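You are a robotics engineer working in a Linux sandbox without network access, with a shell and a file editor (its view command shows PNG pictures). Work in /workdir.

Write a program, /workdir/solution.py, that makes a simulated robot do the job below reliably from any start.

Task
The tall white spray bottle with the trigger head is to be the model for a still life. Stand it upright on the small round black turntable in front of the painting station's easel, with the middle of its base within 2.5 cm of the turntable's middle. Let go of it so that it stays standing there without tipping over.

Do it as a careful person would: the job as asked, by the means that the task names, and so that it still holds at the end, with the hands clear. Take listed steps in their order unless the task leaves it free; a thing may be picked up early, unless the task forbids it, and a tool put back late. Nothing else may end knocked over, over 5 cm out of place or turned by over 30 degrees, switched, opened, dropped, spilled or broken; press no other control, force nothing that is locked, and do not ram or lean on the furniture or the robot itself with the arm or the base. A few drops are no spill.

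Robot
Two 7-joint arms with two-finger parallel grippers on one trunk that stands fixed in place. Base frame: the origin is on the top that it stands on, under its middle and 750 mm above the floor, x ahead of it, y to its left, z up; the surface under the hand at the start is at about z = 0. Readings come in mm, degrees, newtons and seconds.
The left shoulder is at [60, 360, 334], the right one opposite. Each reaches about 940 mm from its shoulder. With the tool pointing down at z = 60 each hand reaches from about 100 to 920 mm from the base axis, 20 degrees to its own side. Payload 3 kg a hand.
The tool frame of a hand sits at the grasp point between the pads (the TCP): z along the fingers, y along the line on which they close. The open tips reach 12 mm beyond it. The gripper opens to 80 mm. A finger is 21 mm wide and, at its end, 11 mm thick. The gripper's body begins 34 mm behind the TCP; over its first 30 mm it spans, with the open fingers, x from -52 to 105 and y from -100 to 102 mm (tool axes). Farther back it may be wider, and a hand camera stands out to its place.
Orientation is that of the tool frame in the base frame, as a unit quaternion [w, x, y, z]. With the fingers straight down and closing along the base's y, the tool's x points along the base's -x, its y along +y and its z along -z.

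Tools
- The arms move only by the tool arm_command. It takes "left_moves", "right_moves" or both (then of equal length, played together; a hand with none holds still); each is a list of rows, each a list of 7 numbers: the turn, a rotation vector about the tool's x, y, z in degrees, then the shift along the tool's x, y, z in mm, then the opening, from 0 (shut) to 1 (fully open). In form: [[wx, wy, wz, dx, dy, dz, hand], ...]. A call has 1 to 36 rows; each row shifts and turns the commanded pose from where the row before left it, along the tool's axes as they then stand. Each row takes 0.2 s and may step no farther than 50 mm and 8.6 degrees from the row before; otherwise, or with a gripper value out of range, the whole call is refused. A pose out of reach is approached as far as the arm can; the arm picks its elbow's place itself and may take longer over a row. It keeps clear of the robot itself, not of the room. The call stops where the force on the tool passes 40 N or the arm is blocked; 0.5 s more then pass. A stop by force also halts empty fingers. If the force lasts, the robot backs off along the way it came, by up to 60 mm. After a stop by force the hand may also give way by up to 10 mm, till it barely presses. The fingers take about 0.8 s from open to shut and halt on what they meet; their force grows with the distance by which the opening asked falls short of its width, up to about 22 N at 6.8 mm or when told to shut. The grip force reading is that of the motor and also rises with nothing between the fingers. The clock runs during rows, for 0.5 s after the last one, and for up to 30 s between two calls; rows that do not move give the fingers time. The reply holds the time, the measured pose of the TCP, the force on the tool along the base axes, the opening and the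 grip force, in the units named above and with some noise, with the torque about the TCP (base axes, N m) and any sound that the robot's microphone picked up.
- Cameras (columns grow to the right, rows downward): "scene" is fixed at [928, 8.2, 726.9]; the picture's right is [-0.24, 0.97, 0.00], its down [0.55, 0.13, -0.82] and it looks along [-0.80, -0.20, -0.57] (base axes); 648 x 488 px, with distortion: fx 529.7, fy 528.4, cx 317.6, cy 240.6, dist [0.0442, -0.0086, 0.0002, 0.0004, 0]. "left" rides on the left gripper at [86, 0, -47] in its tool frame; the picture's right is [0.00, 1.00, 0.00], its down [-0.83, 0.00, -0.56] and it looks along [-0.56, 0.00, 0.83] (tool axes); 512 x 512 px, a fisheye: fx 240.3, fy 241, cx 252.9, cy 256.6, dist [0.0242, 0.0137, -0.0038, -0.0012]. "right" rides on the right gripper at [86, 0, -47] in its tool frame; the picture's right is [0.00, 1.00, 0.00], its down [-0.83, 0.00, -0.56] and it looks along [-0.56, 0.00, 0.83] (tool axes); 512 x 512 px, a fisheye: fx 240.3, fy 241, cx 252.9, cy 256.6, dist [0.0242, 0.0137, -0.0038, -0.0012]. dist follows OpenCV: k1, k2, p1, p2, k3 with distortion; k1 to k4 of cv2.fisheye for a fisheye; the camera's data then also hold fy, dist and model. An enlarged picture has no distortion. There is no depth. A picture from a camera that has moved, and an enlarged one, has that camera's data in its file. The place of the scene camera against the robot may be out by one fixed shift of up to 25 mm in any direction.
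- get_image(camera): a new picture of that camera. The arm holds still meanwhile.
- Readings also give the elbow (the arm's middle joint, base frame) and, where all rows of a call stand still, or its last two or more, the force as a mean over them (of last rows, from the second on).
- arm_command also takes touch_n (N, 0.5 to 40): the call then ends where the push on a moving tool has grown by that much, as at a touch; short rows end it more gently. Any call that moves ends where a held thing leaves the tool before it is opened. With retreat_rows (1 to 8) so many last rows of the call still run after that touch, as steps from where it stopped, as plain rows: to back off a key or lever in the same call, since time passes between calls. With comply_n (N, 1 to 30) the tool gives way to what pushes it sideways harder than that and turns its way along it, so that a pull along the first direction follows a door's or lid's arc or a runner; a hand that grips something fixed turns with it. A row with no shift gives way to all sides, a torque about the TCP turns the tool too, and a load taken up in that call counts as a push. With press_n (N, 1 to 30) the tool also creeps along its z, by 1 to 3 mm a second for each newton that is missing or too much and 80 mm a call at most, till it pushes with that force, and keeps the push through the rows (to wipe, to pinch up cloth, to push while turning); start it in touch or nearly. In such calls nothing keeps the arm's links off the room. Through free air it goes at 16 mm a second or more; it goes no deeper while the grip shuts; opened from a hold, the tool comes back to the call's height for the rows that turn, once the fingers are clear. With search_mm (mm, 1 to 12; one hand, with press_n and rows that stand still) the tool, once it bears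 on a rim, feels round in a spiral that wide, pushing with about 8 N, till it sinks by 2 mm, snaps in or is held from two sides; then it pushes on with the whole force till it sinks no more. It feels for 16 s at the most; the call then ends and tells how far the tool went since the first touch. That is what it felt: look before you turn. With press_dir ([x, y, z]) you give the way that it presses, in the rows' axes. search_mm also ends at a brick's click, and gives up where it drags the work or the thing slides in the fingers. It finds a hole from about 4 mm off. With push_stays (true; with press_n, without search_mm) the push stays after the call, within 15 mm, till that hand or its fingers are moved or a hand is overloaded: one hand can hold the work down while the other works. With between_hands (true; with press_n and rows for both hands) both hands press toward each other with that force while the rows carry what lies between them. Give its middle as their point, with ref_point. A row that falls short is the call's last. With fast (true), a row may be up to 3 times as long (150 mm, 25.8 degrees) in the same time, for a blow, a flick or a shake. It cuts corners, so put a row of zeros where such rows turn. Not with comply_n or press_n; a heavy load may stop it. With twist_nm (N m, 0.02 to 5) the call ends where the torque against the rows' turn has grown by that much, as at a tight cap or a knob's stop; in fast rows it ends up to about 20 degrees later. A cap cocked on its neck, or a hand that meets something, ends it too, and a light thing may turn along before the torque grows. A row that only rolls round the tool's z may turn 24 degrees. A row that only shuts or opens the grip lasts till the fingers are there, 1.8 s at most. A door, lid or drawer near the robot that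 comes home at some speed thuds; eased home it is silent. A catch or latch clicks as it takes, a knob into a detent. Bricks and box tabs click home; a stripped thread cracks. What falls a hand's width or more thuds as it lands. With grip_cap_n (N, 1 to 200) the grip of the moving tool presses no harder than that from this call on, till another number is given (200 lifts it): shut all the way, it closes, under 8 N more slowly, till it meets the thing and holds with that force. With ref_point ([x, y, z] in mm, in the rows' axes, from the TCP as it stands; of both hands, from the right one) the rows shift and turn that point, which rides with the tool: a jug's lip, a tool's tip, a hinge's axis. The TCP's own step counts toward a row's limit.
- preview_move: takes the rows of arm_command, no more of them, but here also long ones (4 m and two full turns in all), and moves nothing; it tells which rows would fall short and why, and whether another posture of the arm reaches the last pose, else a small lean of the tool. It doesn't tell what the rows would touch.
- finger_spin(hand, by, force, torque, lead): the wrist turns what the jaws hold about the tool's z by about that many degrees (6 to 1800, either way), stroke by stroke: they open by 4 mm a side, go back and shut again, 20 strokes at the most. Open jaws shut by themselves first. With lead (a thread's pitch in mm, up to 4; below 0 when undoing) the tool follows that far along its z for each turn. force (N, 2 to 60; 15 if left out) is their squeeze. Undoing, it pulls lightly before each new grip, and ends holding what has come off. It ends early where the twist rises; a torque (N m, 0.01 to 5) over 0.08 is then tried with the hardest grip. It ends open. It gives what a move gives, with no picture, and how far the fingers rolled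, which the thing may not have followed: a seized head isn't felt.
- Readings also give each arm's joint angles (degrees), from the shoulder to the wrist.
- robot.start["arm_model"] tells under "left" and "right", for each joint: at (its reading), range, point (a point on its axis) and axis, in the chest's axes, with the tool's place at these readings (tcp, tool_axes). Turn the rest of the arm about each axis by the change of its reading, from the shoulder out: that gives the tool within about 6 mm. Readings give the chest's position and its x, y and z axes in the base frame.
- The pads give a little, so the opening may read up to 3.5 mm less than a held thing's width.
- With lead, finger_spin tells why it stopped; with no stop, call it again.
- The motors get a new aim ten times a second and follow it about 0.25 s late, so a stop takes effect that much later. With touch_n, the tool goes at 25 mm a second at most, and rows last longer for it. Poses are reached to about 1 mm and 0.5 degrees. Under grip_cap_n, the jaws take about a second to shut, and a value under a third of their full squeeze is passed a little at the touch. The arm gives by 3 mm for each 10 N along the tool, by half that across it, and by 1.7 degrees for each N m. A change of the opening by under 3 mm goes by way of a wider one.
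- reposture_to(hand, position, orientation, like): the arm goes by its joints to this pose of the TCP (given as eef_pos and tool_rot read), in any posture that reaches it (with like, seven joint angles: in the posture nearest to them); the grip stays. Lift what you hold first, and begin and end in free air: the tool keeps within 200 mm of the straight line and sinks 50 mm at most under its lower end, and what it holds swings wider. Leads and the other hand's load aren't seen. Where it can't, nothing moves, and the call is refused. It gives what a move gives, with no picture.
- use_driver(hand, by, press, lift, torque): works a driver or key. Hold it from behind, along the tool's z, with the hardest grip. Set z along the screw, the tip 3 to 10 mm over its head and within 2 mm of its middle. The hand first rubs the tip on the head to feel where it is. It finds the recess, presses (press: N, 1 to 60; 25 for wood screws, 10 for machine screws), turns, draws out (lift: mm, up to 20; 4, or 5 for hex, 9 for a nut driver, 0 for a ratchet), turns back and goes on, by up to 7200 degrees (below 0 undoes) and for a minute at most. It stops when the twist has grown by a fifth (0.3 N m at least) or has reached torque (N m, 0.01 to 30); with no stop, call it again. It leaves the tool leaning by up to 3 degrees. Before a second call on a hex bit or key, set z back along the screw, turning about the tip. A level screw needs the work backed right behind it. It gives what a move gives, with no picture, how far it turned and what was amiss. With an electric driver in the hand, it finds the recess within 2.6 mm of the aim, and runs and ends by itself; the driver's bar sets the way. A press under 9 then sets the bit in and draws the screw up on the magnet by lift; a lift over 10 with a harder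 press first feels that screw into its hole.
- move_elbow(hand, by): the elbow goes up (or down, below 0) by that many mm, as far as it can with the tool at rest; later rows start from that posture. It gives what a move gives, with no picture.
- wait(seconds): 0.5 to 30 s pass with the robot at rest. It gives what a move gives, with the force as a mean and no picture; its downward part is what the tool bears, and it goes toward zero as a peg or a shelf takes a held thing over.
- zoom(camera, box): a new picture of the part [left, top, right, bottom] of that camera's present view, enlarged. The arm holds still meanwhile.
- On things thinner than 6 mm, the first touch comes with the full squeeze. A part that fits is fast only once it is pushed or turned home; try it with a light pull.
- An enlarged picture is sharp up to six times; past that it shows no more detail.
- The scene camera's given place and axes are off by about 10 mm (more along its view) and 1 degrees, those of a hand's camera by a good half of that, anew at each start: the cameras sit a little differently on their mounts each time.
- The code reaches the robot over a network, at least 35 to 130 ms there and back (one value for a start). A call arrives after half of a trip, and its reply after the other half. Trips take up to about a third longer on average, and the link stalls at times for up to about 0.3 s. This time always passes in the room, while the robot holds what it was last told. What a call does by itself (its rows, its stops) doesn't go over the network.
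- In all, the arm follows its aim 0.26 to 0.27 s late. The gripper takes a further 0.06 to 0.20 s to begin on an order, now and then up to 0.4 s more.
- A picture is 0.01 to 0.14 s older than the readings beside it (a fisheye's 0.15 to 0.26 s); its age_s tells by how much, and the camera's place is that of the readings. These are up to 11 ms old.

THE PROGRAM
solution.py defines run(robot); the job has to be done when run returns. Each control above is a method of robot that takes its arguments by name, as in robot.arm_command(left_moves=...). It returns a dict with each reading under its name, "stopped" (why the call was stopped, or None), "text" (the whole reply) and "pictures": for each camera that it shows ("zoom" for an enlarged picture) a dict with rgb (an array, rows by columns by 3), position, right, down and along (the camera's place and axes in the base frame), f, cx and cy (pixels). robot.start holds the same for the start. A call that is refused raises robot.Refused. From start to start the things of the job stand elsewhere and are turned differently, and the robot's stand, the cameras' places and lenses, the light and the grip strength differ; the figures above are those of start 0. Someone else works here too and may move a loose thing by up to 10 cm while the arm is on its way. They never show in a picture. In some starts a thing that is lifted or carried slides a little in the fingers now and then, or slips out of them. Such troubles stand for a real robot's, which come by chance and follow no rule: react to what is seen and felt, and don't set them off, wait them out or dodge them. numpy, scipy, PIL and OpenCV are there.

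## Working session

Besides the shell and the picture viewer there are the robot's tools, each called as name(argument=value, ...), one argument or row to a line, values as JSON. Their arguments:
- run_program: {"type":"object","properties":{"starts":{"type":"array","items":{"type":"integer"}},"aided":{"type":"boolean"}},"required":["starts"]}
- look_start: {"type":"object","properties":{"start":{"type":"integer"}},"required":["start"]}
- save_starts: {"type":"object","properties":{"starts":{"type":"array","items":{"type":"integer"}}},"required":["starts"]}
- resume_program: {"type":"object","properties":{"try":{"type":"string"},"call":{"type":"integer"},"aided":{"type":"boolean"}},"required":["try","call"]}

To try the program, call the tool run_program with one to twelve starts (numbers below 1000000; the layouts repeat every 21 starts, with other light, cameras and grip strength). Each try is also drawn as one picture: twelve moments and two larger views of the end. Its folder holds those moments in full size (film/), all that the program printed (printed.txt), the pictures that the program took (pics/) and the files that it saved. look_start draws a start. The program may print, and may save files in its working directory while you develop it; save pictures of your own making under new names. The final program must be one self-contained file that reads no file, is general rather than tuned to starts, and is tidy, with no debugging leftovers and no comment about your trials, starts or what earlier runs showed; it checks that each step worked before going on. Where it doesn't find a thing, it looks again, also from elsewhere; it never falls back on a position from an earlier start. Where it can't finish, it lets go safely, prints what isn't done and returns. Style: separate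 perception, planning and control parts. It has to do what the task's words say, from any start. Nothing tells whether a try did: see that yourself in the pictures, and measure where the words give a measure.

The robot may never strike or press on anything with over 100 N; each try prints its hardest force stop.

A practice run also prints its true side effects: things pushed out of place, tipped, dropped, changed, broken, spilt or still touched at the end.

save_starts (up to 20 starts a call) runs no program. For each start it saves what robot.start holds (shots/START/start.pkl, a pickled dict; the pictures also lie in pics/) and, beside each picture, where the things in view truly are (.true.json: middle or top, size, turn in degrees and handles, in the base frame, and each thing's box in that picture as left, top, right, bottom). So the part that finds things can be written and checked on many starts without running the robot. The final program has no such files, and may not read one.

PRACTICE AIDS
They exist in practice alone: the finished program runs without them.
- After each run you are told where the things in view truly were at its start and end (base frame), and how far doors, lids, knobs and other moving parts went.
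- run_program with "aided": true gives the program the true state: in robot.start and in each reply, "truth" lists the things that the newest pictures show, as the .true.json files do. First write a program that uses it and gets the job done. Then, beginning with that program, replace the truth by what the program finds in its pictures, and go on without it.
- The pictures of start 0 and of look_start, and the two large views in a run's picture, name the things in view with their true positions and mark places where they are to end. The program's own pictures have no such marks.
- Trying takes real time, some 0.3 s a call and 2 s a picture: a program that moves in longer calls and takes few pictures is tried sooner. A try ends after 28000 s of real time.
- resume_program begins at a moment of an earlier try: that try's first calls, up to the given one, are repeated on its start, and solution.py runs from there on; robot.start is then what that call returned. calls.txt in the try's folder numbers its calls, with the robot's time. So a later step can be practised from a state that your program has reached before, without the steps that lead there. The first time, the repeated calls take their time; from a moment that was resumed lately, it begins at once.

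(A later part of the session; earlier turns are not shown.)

```bash
cd /workdir && ls && wc -l src/*.py && cat src/c_plan.py
```

```text
__pycache__
build.sh
calib0.py
calib1.py
calview.py
camlib.py
dbg14.py
dbg14b.py
dbg_plan.py
fit_null.py
kin0.py
lib.py
mc_plan.py
meas.py
meas2.py
neck_feas.py
old
pics
probe_common.py
runs
shots
solution.py
src
start0
test_plan.py
test_plan2.py
test_see.py
tmp
tools_sheet.py
tr.sh
   90 src/a_head.py
  337 src/b_see.py
   34 src/b_stub.py
  307 src/c_plan.py
  121 src/d_body.py
  108 src/d_ctrl0.py
  230 src/e_job.py
   81 src/plan0.py
   35 src/probe_gap.py
   29 src/probe_gap2.py
   20 src/probe_letgo.py
   13 src/probe_lift.py
   21 src/probe_lift2.py
   20 src/probe_limit.py
   44 src/probe_neck.py
   26 src/probe_release.py
   40 src/z_debug.py
   30 src/z_moved.py
 1586 total


# ---------------------------------------------------------------- planning

# Balls (x, y, z, radius) round the right arm stretched upright, from its shoulder; the left arm is its mirror image.
LINK_BALLS = {
    0: [(0, -65, 0, 62), (0, 0, -130, 62)],
    1: [(0, 65, 0, 62), (0, 30, 70, 58), (0, 0, 130, 58), (0, 0, 185, 58)],
    2: [(0, 0, 240, 58), (45, 35, 285, 55), (82, 55, 316, 56)],
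    3: [(82, -55, 316, 56), (45, -30, 355, 55), (0, 0, 400, 58)],
    4: [(0, 0, 460, 58), (0, 25, 510, 52), (0, 70, 565, 38), (0, 85, 625, 38), (0, 75, 700, 54)],
    5: [(0, 0, 700, 54), (-88, 0, 660, 54), (-88, 0, 715, 56), (-45, 0, 700, 54)],
}
# Balls in the right tool's axes, with the fingers fully open.
WRIST_BALLS = np.array([(0, 0, -135, 52), (-45, -45, -125, 36), (86, 0, -50, 26), (52, 0, -78, 18),
                        (-34, 0, -62, 28), (0, 60, -105, 24)], float)
PALM_BALLS = np.array([(0, y, -66, 37) for y in (-72, -36, 0, 36, 72)], float)
FINGER_BALLS = np.array([(0, 46, 0, 15), (0, -46, 0, 15), (0, 54, -22, 16), (0, -54, -22, 16)], float)
BOTTLE_BALLS = np.array([(-40, 0, 13, 13), (40, 0, 13, 13), (0, 0, 145, 33), (0, 0, 185, 20), (0, 0, 218, 19),
                         (42, 0, 218, 15), (-26, 0, 247, 20), (8, 0, 254, 18), (42, 0, 256, 18),
                         *[(x, 0, z, 30) for x in (-24, 0, 24) for z in (30, 68, 105)]], float)
# Boxes as (lowest corner, highest corner).
ROBOT_BOXES = [((-120, -30, 0), (65, 30, 112)), ((-46, -46, 0), (46, 46, 60)),
               ((-100, 268, 0), (140, 452, 30)), ((-100, -452, 0), (140, -268, 30)),
               ((-75, 285, 0), (128, 435, 150)), ((-75, -435, 0), (128, -285, 150))]
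STATION_BOXES = [((-110, -150, -65), (355, 150, 0)), ((-86, -86, -65), (86, 86, 10)),
                 ((-36, -236, -65), (36, -150, 2)), ((75, -215, -65), (160, -150, 2)),
                 ((138, -118, -65), (355, 118, 70)), ((172, -118, -65), (355, 118, 190)),
                 ((203, -118, -65), (355, 118, 305))]
POLE_AXIS = np.array([-0.196, 0.0, 0.981])
POLE_RADIUS = 18
CLUTTER_HEIGHT, CLUTTER_BEYOND = 70, 550
UNSEEN_HEIGHT = 390

WIDE_BERTH = 35
MIN_BERTH = 3
STAND_OFF = 85
UNDER_TRIGGER = 17
SET_DOWN_FROM = 35

Route = namedtuple('Route', 'poses joints berth cost')
Grip = namedtuple('Grip', 'part turn tilt point cost')
Plan = namedtuple('Plan', 'hand grip spots approach carry cost')


class Arm:
    """Kinematics and rough shape of one arm; all methods take a batch of joint angles."""

    def __init__(self, start, hand):
        model = start['arm_model'][hand]
        chest, axes = np.array(start['chest position']), np.array(start['chest axes'])
        self.hand = hand
        self.limits = np.array(model['range'])
        self.points = np.array(model['point']) @ axes + chest
        self.axes = np.array(model['axis']) @ axes
        self.axes /= np.linalg.norm(self.axes, axis=1, keepdims=True)
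        self.reading = np.array(model['at'])
        self.tcp = np.array(model['tcp']) @ axes + chest
        self.tool = (np.array(model['tool_axes']) @ axes).T
        mirror = np.array([1, -SIDE[hand], 1])
        turns, shifts = self.links(np.zeros((1, 7)))
        balls = [(link, *((self.points[0] + mirror * b[:3] - shifts[0, link]) @ turns[0, link]), b[3])
                 for link, group in LINK_BALLS.items() for b in group]
        balls += [(6, *(self.tcp + self.tool @ (mirror * b[:3])), b[3])
                  for b in (*WRIST_BALLS, *PALM_BALLS, *FINGER_BALLS)]
        balls = np.array(balls)
        self.ball_link, self.ball_centre, self.ball_radius = balls[:, 0].astype(int), balls[:, 1:4], balls[:, 4]

    def links(self, q):
        turn, shift = np.eye(3)[None], np.zeros((1, 3))
        turns, shifts = [], []
        for i in range(7):
            joint = turn_matrix(self.axes[i], q[:, i] - self.reading[i])
            shift = shift + (turn @ (self.points[i] - joint @ self.points[i])[..., None])[..., 0]
            turn = turn @ joint
            turns.append(turn)
            shifts.append(shift)
        return np.stack(turns, 1), np.stack(shifts, 1)

    def balls(self, q):
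        turns, shifts = self.links(q)
        centres = (turns[:, self.ball_link] @ self.ball_centre[..., None])[..., 0] + shifts[:, self.ball_link]
        return with_radii(centres, self.ball_radius)

    def step(self, q, poses):
        """The least change of the joints that brings the tool to the poses, and by how much it falls short."""
        goal = tool_axes(poses)
        for _ in range(2):
            turns, shifts = self.links(q)
            axes = (turns @ self.axes[..., None])[..., 0]
            points = (turns @ self.points[..., None])[..., 0] + shifts
            tcp = turns[:, 6] @ self.tcp + shifts[:, 6]
            turn_left = 0.5 * np.cross(turns[:, 6] @ self.tool, goal, axis=1).sum(2)
            error = np.concatenate([(poses[:, :3] - tcp) / 1000, turn_left], 1)
            jacobian = np.concatenate([np.cross(axes, tcp[:, None] - points) / 1000, axes], 2)
            gram = jacobian.transpose(0, 2, 1) @ jacobian + 1e-5 * np.eye(6)
            q = q + np.degrees(jacobian @ np.linalg.solve(gram, error[..., None]))[..., 0].clip(-25, 25)
        return q, 1000 * np.linalg.norm(error[:, :3], axis=1)


def with_radii(centres, radii):
    return np.concatenate([centres, np.broadcast_to(radii[:, None], centres.shape[:-1] + (1,))], -1)


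def box_gap(centres, boxes):
    squared = np.inf
    for low, high in boxes:
        squared = np.minimum(squared, sum((centres[..., i].clip(low[i], high[i]) - centres[..., i]) ** 2
                                          for i in range(3)))
    return np.sqrt(squared)


def ball_gap(balls, others):
    squared = ((balls[..., :3] ** 2).sum(-1)[..., None] + (others[..., :3] ** 2).sum(-1)[..., None, :]
               - 2 * balls[..., :3] @ np.swapaxes(others[..., :3], -1, -2))
    return (np.sqrt(squared.clip(min=0)) - others[..., None, :, 3]).min(-1) - balls[..., 3]


def bottle_balls(bottle):
    return with_radii(bottle.place(BOTTLE_BALLS[:, :3]), BOTTLE_BALLS[:, 3])


def room_gap(balls, station):
    """How far each ball is from the robot's stand, the painting station and the wall behind it."""
    centres = balls[..., :3]
    gap = np.linalg.norm(np.cross(centres, POLE_AXIS), axis=-1) - POLE_RADIUS
    gap = np.minimum(gap, box_gap(centres, ROBOT_BOXES))
    if station is None:
        return np.minimum(gap, np.maximum(centres[..., 2] - UNSEEN_HEIGHT, 200 - centres[..., 0])) - balls[..., 3]
    gap = np.minimum(gap, box_gap((centres - station.centre) @ turn_matrix(UP, station.heading), STATION_BOXES))
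    return np.minimum(gap, station.to_wall(centres)) - balls[..., 3]


def neck_grips():
    """Level grips round the neck, under the head, from either flank and with the camera above or below.

    They reach only so deep that it is the thin end of a finger that comes between the neck and the trigger.
    """
    for flank, (bearing, depth) in itertools.product((1, -1), ((90, -2), (105, 2), (120, 2))):
        point = NECK_HEIGHT * UP - depth * heading_vector(flank * bearing)
        yield Grip('neck', flank * bearing, 90, point, abs(bearing - 105) / 7)
        if bearing < 120:
            yield Grip('neck', flank * bearing + 180, -84, point, 6)


def head_grips():
    """Grips across the head from above; they need less room than those round the neck, but hold by friction alone."""
    for turn, lean in ((0, 0), (0, -15), (0, 14), (0, 24), (180, 0), (180, -15), (180, 14), (180, -30), (180, 24)):
        point = HEAD_HEIGHT * UP + np.array([0.2, 0, 0.2]) * max(lean - 4, 0)
        yield Grip('head', turn, lean if turn == 0 else -lean, point, abs(lean) / 5)


def grip_pose(bottle, grip):
    return np.r_[bottle.place(grip.point), bottle.heading + grip.turn, grip.tilt]


def way_out(pose, grip):
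    """The two poses by which the open fingers leave the bottle; from the neck they pass under the trigger."""
    if grip.part == 'head':
        return [shifted(pose, 2 * UP), shifted(pose, STAND_OFF * UP)]
    back = np.sign(grip.tilt) * heading_vector(pose[3])
    return [shifted(pose, distance * back - UNDER_TRIGGER * UP) for distance in (2, STAND_OFF)]


def way_in(bottle, grip, start):
    """The poses from the stand-off to the grip, with the yaw counted on from the start."""
    hold = grip_pose(bottle, grip)
    hold[3] = start[3] + wrapped(hold[3] - start[3])
    return way_out(hold, grip)[::-1] + [hold]


def narrows(under, hold):
    """The pose on the way up to the neck at which the fingers just clear both the shoulder and the trigger's tip."""
    return under + (hold - under) / 3


def held_as(bottle, pose):
    """The bottle in the axes of the tool that holds it."""
    axes = tool_axes(pose)
    return Bottle((bottle.base - pose[:3]) @ axes, axes.T @ bottle.axes)


def held_at(load, pose):
    """The held bottle in the base frame, with the tool at the pose."""
    axes = tool_axes(pose)
    return Bottle(pose[:3] + axes @ load.base, axes @ load.axes)


def ranked(routes):
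    return sorted((route for route in routes if route.berth >= MIN_BERTH), key=lambda route: route.cost)


class Planner:
    """Finds routes for one hand, by trying many random ones, while the other arm stands still."""

    def __init__(self, arm, joints, pose, other_balls, station, floor, random):
        self.arm, self.other_balls, self.station, self.floor, self.random = arm, other_balls, station, floor, random
        self.here = Route([np.array(pose)], np.array(joints), WIDE_BERTH, 0.0)

    def room(self, q, poses, bottle, load):
        """The least room that the arm and its load have, counting a degree of a joint's range as 4 mm."""
        balls = self.arm.balls(q)
        links = self.arm.ball_link
        moving, hand = balls[:, links >= 2], balls[:, links == 6]
        clutter = CLUTTER_HEIGHT * (np.hypot(moving[..., 0], moving[..., 1]) > CLUTTER_BEYOND)
        room = [moving[..., 2] - moving[..., 3] - np.maximum(clutter, self.floor)]
        if bottle is not None:
            room.append(ball_gap(moving, bottle_balls(bottle)))
        if load is not None:
            centres = load.place(BOTTLE_BALLS[:, :3]) @ tool_axes(poses).transpose(0, 2, 1) + poses[:, None, :3]
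            carried = with_radii(centres, BOTTLE_BALLS[:, 3])
            moving, hand = np.concatenate([moving, carried], 1), np.concatenate([hand, carried], 1)
        room += [room_gap(moving, self.station), ball_gap(hand, balls[:, links <= 2]),
                 ball_gap(moving, self.other_balls) - 12,
                 4 * (q - self.arm.limits[:, 0]), 4 * (self.arm.limits[:, 1] - q)]
        return np.concatenate(room, 1).min(1)

    def extend(self, routes, legs, bottle=None, load=None):
        """Each route with its leg, a list of poses, added to it."""
        if not routes:
            return []
        ways = np.array([[route.poses[-1], *leg] for route, leg in zip(routes, legs)], float)
        q = np.array([route.joints for route in routes])
        berth = np.array([route.berth for route in routes], float)
        cost = np.array([route.cost for route in routes])
        spans = np.diff(ways, axis=1)
        lengths = np.maximum(np.linalg.norm(spans[..., :3], axis=2), 3 * np.abs(spans[..., 3:]).max(2))
        counts = np.ceil(lengths / 25).clip(min=1)
        ends = counts.cumsum(1)
        at_first = self.room(q, ways[:, 0], bottle, load)
        for i in itertools.count(1):
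            on = np.flatnonzero((ends[:, -1] >= i) & (berth >= MIN_BERTH))
            if not len(on):
                break
            k = (ends[on] < i).sum(1)
            poses = ways[on, k + 1] - spans[on, k] * ((ends[on, k] - i) / counts[on, k])[:, None]
            moved, short = self.arm.step(q[on], poses)
            room = self.room(moved, poses, bottle, load)
            leaving_tight_spot = (room > at_first[on] - 1) & (i <= 6)
            room = np.where(leaving_tight_spot, room.clip(min=10), room)
            berth[on] = np.minimum(berth[on], np.where(short > 6, -1, room))
            cost[on] += (lengths[on, k] / counts[on, k] / 100 + np.abs(moved - q[on]).max(1) / 40
                         + 6 * (1 - room / WIDE_BERTH).clip(min=0) ** 2)
            q[on] = moved
        return [Route(route.poses + list(way[1:]), *rest) for route, way, *rest in zip(routes, ways, q, berth, cost)]

    def detour(self, here, goal):
        """A random way to the goal, by a hub and a last stop above and behind it."""
        random = self.random
        turn = wrapped(goal[3] - here[3])
        if abs(turn) > 40 and random.random() < abs(turn) / 360:
            turn -= 360 * np.sign(turn)
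        goal = np.r_[goal[:3], here[3] + turn, goal[4]]
        wide = random.random()
        first = shifted(here, wide * random.uniform(0, 150) * UP * (here[2] < 450))
        last = shifted(goal, wide * (random.uniform(0, 250) * UP * (goal[2] < 450)
                                     - random.uniform(0, 120) * tool_axes(goal)[:, 2]))
        shares = 0.5 + wide * random.uniform(-0.5, 0.5, 3)
        hub = first + (last - first) * shares[[0, 0, 0, 1, 2]] + wide * random.normal(0, [160, 160, 70, 15, 15])
        return [first, hub, last, goal]

    def travel(self, goals, bottle=None, tries=60):
        """For each goal, the routes of the empty hand that get there, the best first."""
        legs = [self.detour(self.here.poses[0], goal) for goal in goals for _ in range(tries)]
        routes = self.extend([self.here] * len(legs), legs, bottle=bottle)
        return [ranked(routes[i:i + tries]) for i in range(0, len(routes), tries)]

    def lift_and_cross(self, here, load, spot):
        """A random way that lifts the held bottle and ends with it just above the spot."""
        random = self.random
        wide = random.random()
        end = np.r_[0, 0, 0, here[3] + random.uniform(-150, 150), here[4]]
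        end[:3] = spot + SET_DOWN_FROM * UP - tool_axes(end) @ load.base
        up = np.r_[here[:2], max(end[2], here[2] + SET_DOWN_FROM), here[3:]]
        higher = max(wide * random.uniform(-60, 80), 0)
        way = [up]
        for share, spread in ((random.uniform(0, 0.4), 70), (random.uniform(0.4, 0.8), 90)):
            via = up + (end - up) * share
            via[:4] += wide * random.normal(0, [spread, spread, 0, 25]) + [0, 0, higher, 0]
            way.append(via)
        return way + [end]

    def carry(self, start, load, grip, spots, tries):
        """Routes that bring the held bottle over one of the spots and leave a way to set it down, the best first."""
        legs = [self.lift_and_cross(start.poses[-1], load, spot) for spot in spots for _ in range(tries)]
        routes = ranked(self.extend([start] * len(legs), legs, load=load))[:30]
        downs = [shifted(route.poses[-1], -SET_DOWN_FROM * UP) for route in routes]
        ends = self.extend(routes, [[down, *way_out(down, grip)] for down in downs])
        return ranked(route._replace(berth=end.berth, cost=end.cost) for route, end in zip(routes, ends))

    def fetch(self, bottle, grips, spots, tries):
        """Plans to take the bottle to one of the spots, each with its route to a pose just before the grip."""
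        stand_offs = [way_out(grip_pose(bottle, grip), grip)[-1] for grip in grips]
        reached = []
        for grip, routes in zip(grips, self.travel(stand_offs, bottle, tries)):
            routes = routes[:12]
            inserted = ranked(self.extend(routes, [way_in(bottle, grip, route.poses[-1])[1:] for route in routes]))
            reached += [(grip, route) for i, route in enumerate(inserted)
                        if all(np.abs(route.joints - other.joints).max() > 25 for other in inserted[:i])]
        plans = []
        for grip, route in sorted(reached, key=lambda pair: pair[0].cost + pair[1].cost):
            if plans and grip.cost + route.cost + 8 > min(plan.cost for plan in plans):
                break
            for best in self.carry(route, held_as(bottle, route.poses[-1]), grip, spots, 2 * tries // len(spots))[:1]:
                plans.append(Plan(self.arm.hand, grip, spots, route.poses[:-2], best.poses[len(route.poses):],
                                  grip.cost + best.cost))
        return plans
```

```bash
cd /workdir && cat src/d_body.py src/e_job.py
```

```text
# ---------------------------------------------------------------- control

MAX_ROWS = 36
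FULL_OPENING = 80
FREE_SPEED, CARRY_SPEED, NEAR_SPEED = 42, 18, 10  # mm a row
LONG_STRIDE, CARRY_STRIDE, SHORT_STRIDE = 400, 250, 45  # mm a call
MM_PER_DEGREE = 5.5


def span(a, b):
    return max(np.linalg.norm(b[:3] - a[:3]), MM_PER_DEGREE * np.linalg.norm(b[3:] - a[3:]))


def pieces(way, longest):
    """The poses of the way after its first, with more put in so that none is far from the one before."""
    poses = []
    for a, b in zip(way, way[1:]):
        count = int(np.ceil((span(a, b) - 0.1) / longest))
        poses += [a + (b - a) * (i + 1) / count for i in range(count)]
    return poses


def eased(a, b, speed):
    """Poses from a to b, one a row, starting and ending slowly."""
    for count in itertools.count(1):
        rows = np.arange(count)
        steps = np.minimum(np.minimum(rows + 1, count - rows) / 3.5, 1)
        if steps.sum() * speed >= span(a, b):
            return [a + (b - a) * share for share in steps.cumsum() / steps.sum()]


class Body:
    """The two arms: their latest readings, their pictures and the moves that they make."""

    def __init__(self, robot):
        self.robot = robot
        self.state = robot.start
        self.arms = {hand: Arm(robot.start, hand) for hand in HANDS}
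        self.opening = {hand: FULL_OPENING for hand in HANDS}
        self.commanded = {hand: self.measured(hand) for hand in HANDS}
        self.random = np.random.default_rng(0)

    def measured(self, hand):
        w, x, y, z = self.state[hand + '_tool_rot']
        return np.array(self.state[hand + '_eef_pos']), Rotation.from_quat([x, y, z, w]).as_matrix()

    def pose(self, hand):
        position, axes = self.commanded[hand]
        return np.r_[position, np.degrees([np.arctan2(-axes[0, 1], axes[1, 1]), np.arctan2(axes[2, 0], -axes[2, 2])])]

    def width(self, hand):
        return self.state[hand + '_grip_width']

    def balls(self, hand):
        return self.arms[hand].balls(np.array([self.state[hand + '_joint angles']]))[0]

    def picture(self, hand):
        return self.robot.get_image(camera=hand)['pictures'][hand]

    def blockers(self, hand):
        """Balls round all of the robot that may stand in the way of this hand's camera."""
        position, axes = self.measured(hand)
        fingers = FINGER_BALLS.copy()
        fingers[:, 1] -= np.sign(fingers[:, 1]) * (FULL_OPENING - self.width(hand)) / 2
        gripper = np.r_[PALM_BALLS, fingers]
        gripper[:, :3] = gripper[:, :3] @ axes.T + position
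        pole = [(*(POLE_AXIS * length), POLE_RADIUS) for length in range(110, 1100, 25)]
        arm = self.balls(hand)[self.arms[hand].ball_link < 6]
        return np.concatenate([gripper, pole, arm, self.balls(OTHER[hand])]) + [0, 0, 0, 4]

    def planner(self, hand, station, floor=0):
        return Planner(self.arms[hand], self.state[hand + '_joint angles'], self.pose(hand),
                       self.balls(OTHER[hand]), station, floor, self.random)

    def rows(self, hand, poses):
        position, axes = self.commanded[hand]
        rows = []
        for pose in poses:
            goal = tool_axes(pose)
            turn = Rotation.from_matrix(axes.T @ goal).as_rotvec(degrees=True)
            rows.append([*turn.tolist(), *((pose[:3] - position) @ axes).tolist(), self.opening[hand] / FULL_OPENING])
            position, axes = pose[:3], goal
        return {hand + '_moves': rows}

    def in_reach(self, hand, way):
        """Whether the robot itself expects to get along the whole way."""
        length = sum(span(a, b) for a, b in zip(way, way[1:]))
        poses = pieces(way, max(length / (MAX_ROWS - len(way)), 20))
        try:
            return not poses or 'fall short' not in self.robot.preview_move(**self.rows(hand, poses))['text']
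        except self.robot.Refused:
            return False

    def play(self, hand, poses, **options):
        """Sends one row for each pose; false if the hand did not get to the last."""
        try:
            self.state = self.robot.arm_command(**self.rows(hand, poses), **options)
        except self.robot.Refused:
            return False
        arrived = not self.state['stopped'] and np.linalg.norm(self.measured(hand)[0] - poses[-1][:3]) < 12
        self.commanded[hand] = (poses[-1][:3], tool_axes(poses[-1])) if arrived else self.measured(hand)
        return arrived

    def move(self, hand, goal, speed, **options):
        """A straight, eased move of less than half a turn."""
        here = self.pose(hand)
        here[3] = goal[3] + wrapped(here[3] - goal[3])
        return self.play(hand, eased(here, goal, speed) + [goal], **options)

    def follow(self, hand, way):
        return all(self.move(hand, pose, FREE_SPEED) for pose in pieces(way, LONG_STRIDE))

    def set_opening(self, hand, opening):
        self.opening[hand] = opening
        self.state = self.robot.arm_command(**{hand + '_moves': [[0] * 6 + [opening / FULL_OPENING]]})

    def open_and_move(self, hand, opening, goal):
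        self.set_opening(hand, opening)
        return self.move(hand, goal, NEAR_SPEED)


# Poses of the left hand; those of the right are their mirror images.
WATCH_POSE = (270, 330, 540, -65, -10)
LOOKOUTS = [(320, 230, 560, -100, -20), (200, 160, 540, -10, 20)]
# Two looks at the turntable that show a camera's error of place, each with stand-ins, in the station's axes.
CALIBRATION_LOOKS = [[(-110, 170, 250, 45, 10), (-180, 110, 280, 30, 0), (-200, 20, 300, 10, 0)],
                     [(-120, -20, 280, -60, 0), (-90, 60, 290, -80, 0), (-180, 30, 300, -40, 0)]]
OPEN_SPOTS = np.array([(170, -130, 0), (170, 130, 0), (190, 0, 0)], float)

OPENING = {'neck': 58, 'head': 66}
LOOSE_OPENING, SNUG_OPENING = 46, 34
HELD_WIDTHS = (19, 36)
FARTHEST_MOVED = 100
CENTRED = 18
ATTEMPTS = 10


class Unfinished(Exception):
    """Says why the job cannot be finished."""


def contortion(joints):
    """A cost for postures with the elbow swung far round, which leave few ways on."""
    return (abs(joints[0]) + abs(joints[2])) / 15


class Job:
    """The steps of the job, with what is known so far of the station and the bottle."""

    def __init__(self, robot):
        self.body = Body(robot)
        self.eyes = Eyes(self.body)
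        self.station = None
        self.bottle = None

    def run(self):
        self.raise_hands()
        self.survey_station()
        self.locate_bottle()
        for _ in range(ATTEMPTS):
            if self.bottle_is_placed():
                break
            plan = self.plan()
            if self.take(plan):
                self.deliver(plan)
            self.withdraw()
            self.locate_bottle()
        if not self.bottle_is_placed():
            raise Unfinished(f'it is still not there after {ATTEMPTS} attempts')

    def bottle_is_placed(self):
        return level_distance(self.bottle.base, self.station.centre) < CENTRED

    def go(self, hand, goal):
        """Brings the empty hand to the goal by a free route, if there is one."""
        if span(self.body.pose(hand), goal) < 5:
            return True
        planner = self.body.planner(hand, self.station, BOTTLE_HEIGHT + 15 if self.bottle is None else 0)
        for tries in (60, 400):
            routes = planner.travel([goal], self.bottle, tries)[0]
            for route in sorted(routes, key=lambda route: route.cost + contortion(route.joints))[:4]:
                if self.body.in_reach(hand, route.poses):
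                    return self.body.follow(hand, route.poses)
        return False

    def stand_back(self):
        """Brings both hands to their watch poses, first the one that is farther out on its own side."""
        waiting = sorted(HANDS, key=lambda hand: -SIDE[hand] * self.body.pose(hand)[1])
        for hand in 2 * waiting:
            self.go(hand, mirrored(WATCH_POSE, hand))

    def raise_hands(self):
        for hand in HANDS:
            pose = self.body.pose(hand)
            self.body.move(hand, shifted(pose, max(WATCH_POSE[2] - pose[2], 0) * UP), FREE_SPEED)
        self.stand_back()

    def search(self, find, name):
        """What find makes of the views, with more of them taken from elsewhere until it finds the thing."""
        for _ in range(2):
            if not self.eyes.views:
                self.eyes.look()
            found = find(self.eyes.views)
            for lookout, hand in itertools.product(LOOKOUTS, HANDS):
                if found is None and self.go(hand, mirrored(lookout, hand)):
                    self.eyes.look([hand])
                    found = find(self.eyes.views)
                    self.go(hand, mirrored(WATCH_POSE, hand))
            if found is not None:
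                return found
            self.eyes.forget()
        raise Unfinished(f'no camera shows {name}')

    def survey_station(self):
        """Finds the station, and corrects the hand cameras by close looks at its turntable."""
        for _ in range(3):
            self.eyes.forget()
            self.station = self.search(find_station, 'the turntable')
            for hand in HANDS:
                for looks in CALIBRATION_LOOKS:
                    if any(self.go(hand, self.station.pose(mirrored(look, hand))) for look in looks):
                        self.eyes.look([hand])
                self.go(hand, mirrored(WATCH_POSE, hand))
            if self.eyes.calibrate():
                self.station = find_station(self.eyes.views) or self.station
                return
        raise Unfinished('the cameras do not agree on where the turntable is')

    def locate_bottle(self):
        self.bottle = self.search(lambda views: find_bottle(views, self.station), 'it standing')

    def plan(self):
        """The best plan to the turntable, or else one that first brings the bottle out into the open."""
        turntable = self.station.centre[None]
        choices = [(neck_grips, turntable, 60, 45), (head_grips, OPEN_SPOTS, 100, 70),
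                   (neck_grips, turntable, 250, np.inf), (head_grips, OPEN_SPOTS, 400, np.inf)]
        if level_distance(np.r_[OPEN_SPOTS, turntable], self.bottle.base).min() < DISC_RADIUS:
            choices = [*choices[::2], (head_grips, turntable, 400, np.inf)]
        for grips, spots, tries, dearest in choices:
            plans = [plan for hand in HANDS
                     for plan in self.body.planner(hand, self.station).fetch(self.bottle, list(grips()), spots, tries)]
            for plan in sorted(plans, key=lambda plan: plan.cost):
                way = plan.approach + way_in(self.bottle, plan.grip, plan.approach[-1])[1:] + plan.carry
                if plan.cost < dearest and self.body.in_reach(plan.hand, way):
                    return plan
        raise Unfinished('no arm has a free way to it')

    def gap_to_bottle(self, hand):
        forearm = self.body.balls(hand)[self.body.arms[hand].ball_link >= 4]
        return ball_gap(forearm, bottle_balls(self.bottle)).min()

    def bottle_stays(self, hand):
        """False if the hand has come near the bottle and new pictures speak against its still being there."""
        if self.gap_to_bottle(hand) > 2 * FARTHEST_MOVED:
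            return True
        agreement = matches(self.eyes.look(), self.bottle, blur=5)
        return not len(agreement) or agreement.max() > FAIR_MATCH

    def close_in(self, hand, way, speed):
        """Follows the way, in short strides wherever someone may have put the bottle; false if it has been moved."""
        for here, goal in zip(way, way[1:]):
            while span(here, goal) > 0.5:
                stride = np.clip(self.gap_to_bottle(hand) - FARTHEST_MOVED, SHORT_STRIDE, LONG_STRIDE)
                here = pieces([here, goal], stride)[0]
                if not (self.body.move(hand, here, speed) and self.bottle_stays(hand)):
                    return False
        return True

    def holds(self, hand):
        return HELD_WIDTHS[0] < self.body.width(hand) < HELD_WIDTHS[1]

    def take(self, plan):
        """Grips the bottle, watching it on the way; where that fails, the hand ends empty and clear of it."""
        body, hand, grip = self.body, plan.hand, plan.grip
        body.opening[hand] = OPENING[grip.part]
        if not self.close_in(hand, plan.approach, FREE_SPEED):
            return False
        self.bottle = fit_bottle(self.eyes.views, self.bottle)
        stand_off, under, hold = way_in(self.bottle, grip, body.pose(hand))
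        if not self.close_in(hand, [body.pose(hand), stand_off, under], NEAR_SPEED):
            body.move(hand, stand_off, NEAR_SPEED)
            return False
        if (body.open_and_move(hand, LOOSE_OPENING, narrows(under, hold))
                and body.open_and_move(hand, SNUG_OPENING, hold)):
            body.set_opening(hand, 0)
            if self.holds(hand):
                return True
        self.let_go(hand, grip)
        return False

    def deliver(self, plan):
        """Stands the held bottle on one of the plan's spots or, failing that, back where it was."""
        hand, load = plan.hand, held_as(self.bottle, self.body.pose(plan.hand))
        for spots in (plan.spots, plan.spots, self.bottle.base[None]):
            if not self.holds(hand) or self.bring(hand, plan.grip, load, spots):
                break
        if self.holds(hand):
            self.set_down(hand)
        bottle = held_at(load, self.body.pose(hand))
        self.bottle = Bottle.standing(self.station.ground_under(bottle.base), bottle.heading)
        if self.holds(hand):
            self.let_go(hand, plan.grip)
        else:
            self.body.move(hand, shifted(self.body.pose(hand), STAND_OFF / 2 * UP), NEAR_SPEED)

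    def bring(self, hand, grip, load, spots):
        """Carries the bottle to just above one of the spots; false if it finds no way, is stopped or loses it."""
        planner = self.body.planner(hand, self.station)
        for tries in (200, 1000):
            for route in planner.carry(planner.here, load, grip, spots, tries // len(spots))[:4]:
                if self.body.in_reach(hand, route.poses):
                    return all(self.body.move(hand, pose, CARRY_SPEED) and self.holds(hand)
                               for pose in pieces(route.poses, CARRY_STRIDE))
        return False

    def set_down(self, hand):
        """Lowers the bottle until it is felt to stand, twice at the same height."""
        for _ in range(8):
            before = self.body.pose(hand)
            free = self.body.move(hand, shifted(before, -(SET_DOWN_FROM + 10) * UP), 5, touch_n=5)
            if not self.holds(hand) or (not free and before[2] - self.body.pose(hand)[2] < 3):
                break

    def let_go(self, hand, grip):
        """Opens the fingers step by step on the way out, so that they catch on no part of the bottle."""
        body = self.body
        hold, least = body.pose(hand), body.width(hand) + 4
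        under, stand_off = way_out(hold, grip)
        body.open_and_move(hand, max(SNUG_OPENING, least), narrows(under, hold))
        body.open_and_move(hand, max(LOOSE_OPENING, least), under)
        body.open_and_move(hand, max(OPENING[grip.part], least), stand_off)

    def withdraw(self):
        """Takes the hands away, round the bottle where it now is."""
        views = self.eyes.look()
        seen = likeliest_bottle(views, self.station, self.bottle.base, 150)
        if evidence(views, seen) > max(evidence(views, self.bottle), GOOD_MATCH - POOR_MATCH):
            self.bottle = seen
        self.stand_back()
        self.eyes.forget()


def run(robot):
    try:
        Job(robot).run()
    except Unfinished as reason:
        print(f'Not done: the spray bottle does not stand in the middle of the turntable; {reason}.')
    else:
        print('Done: the spray bottle stands in the middle of the turntable.')
```

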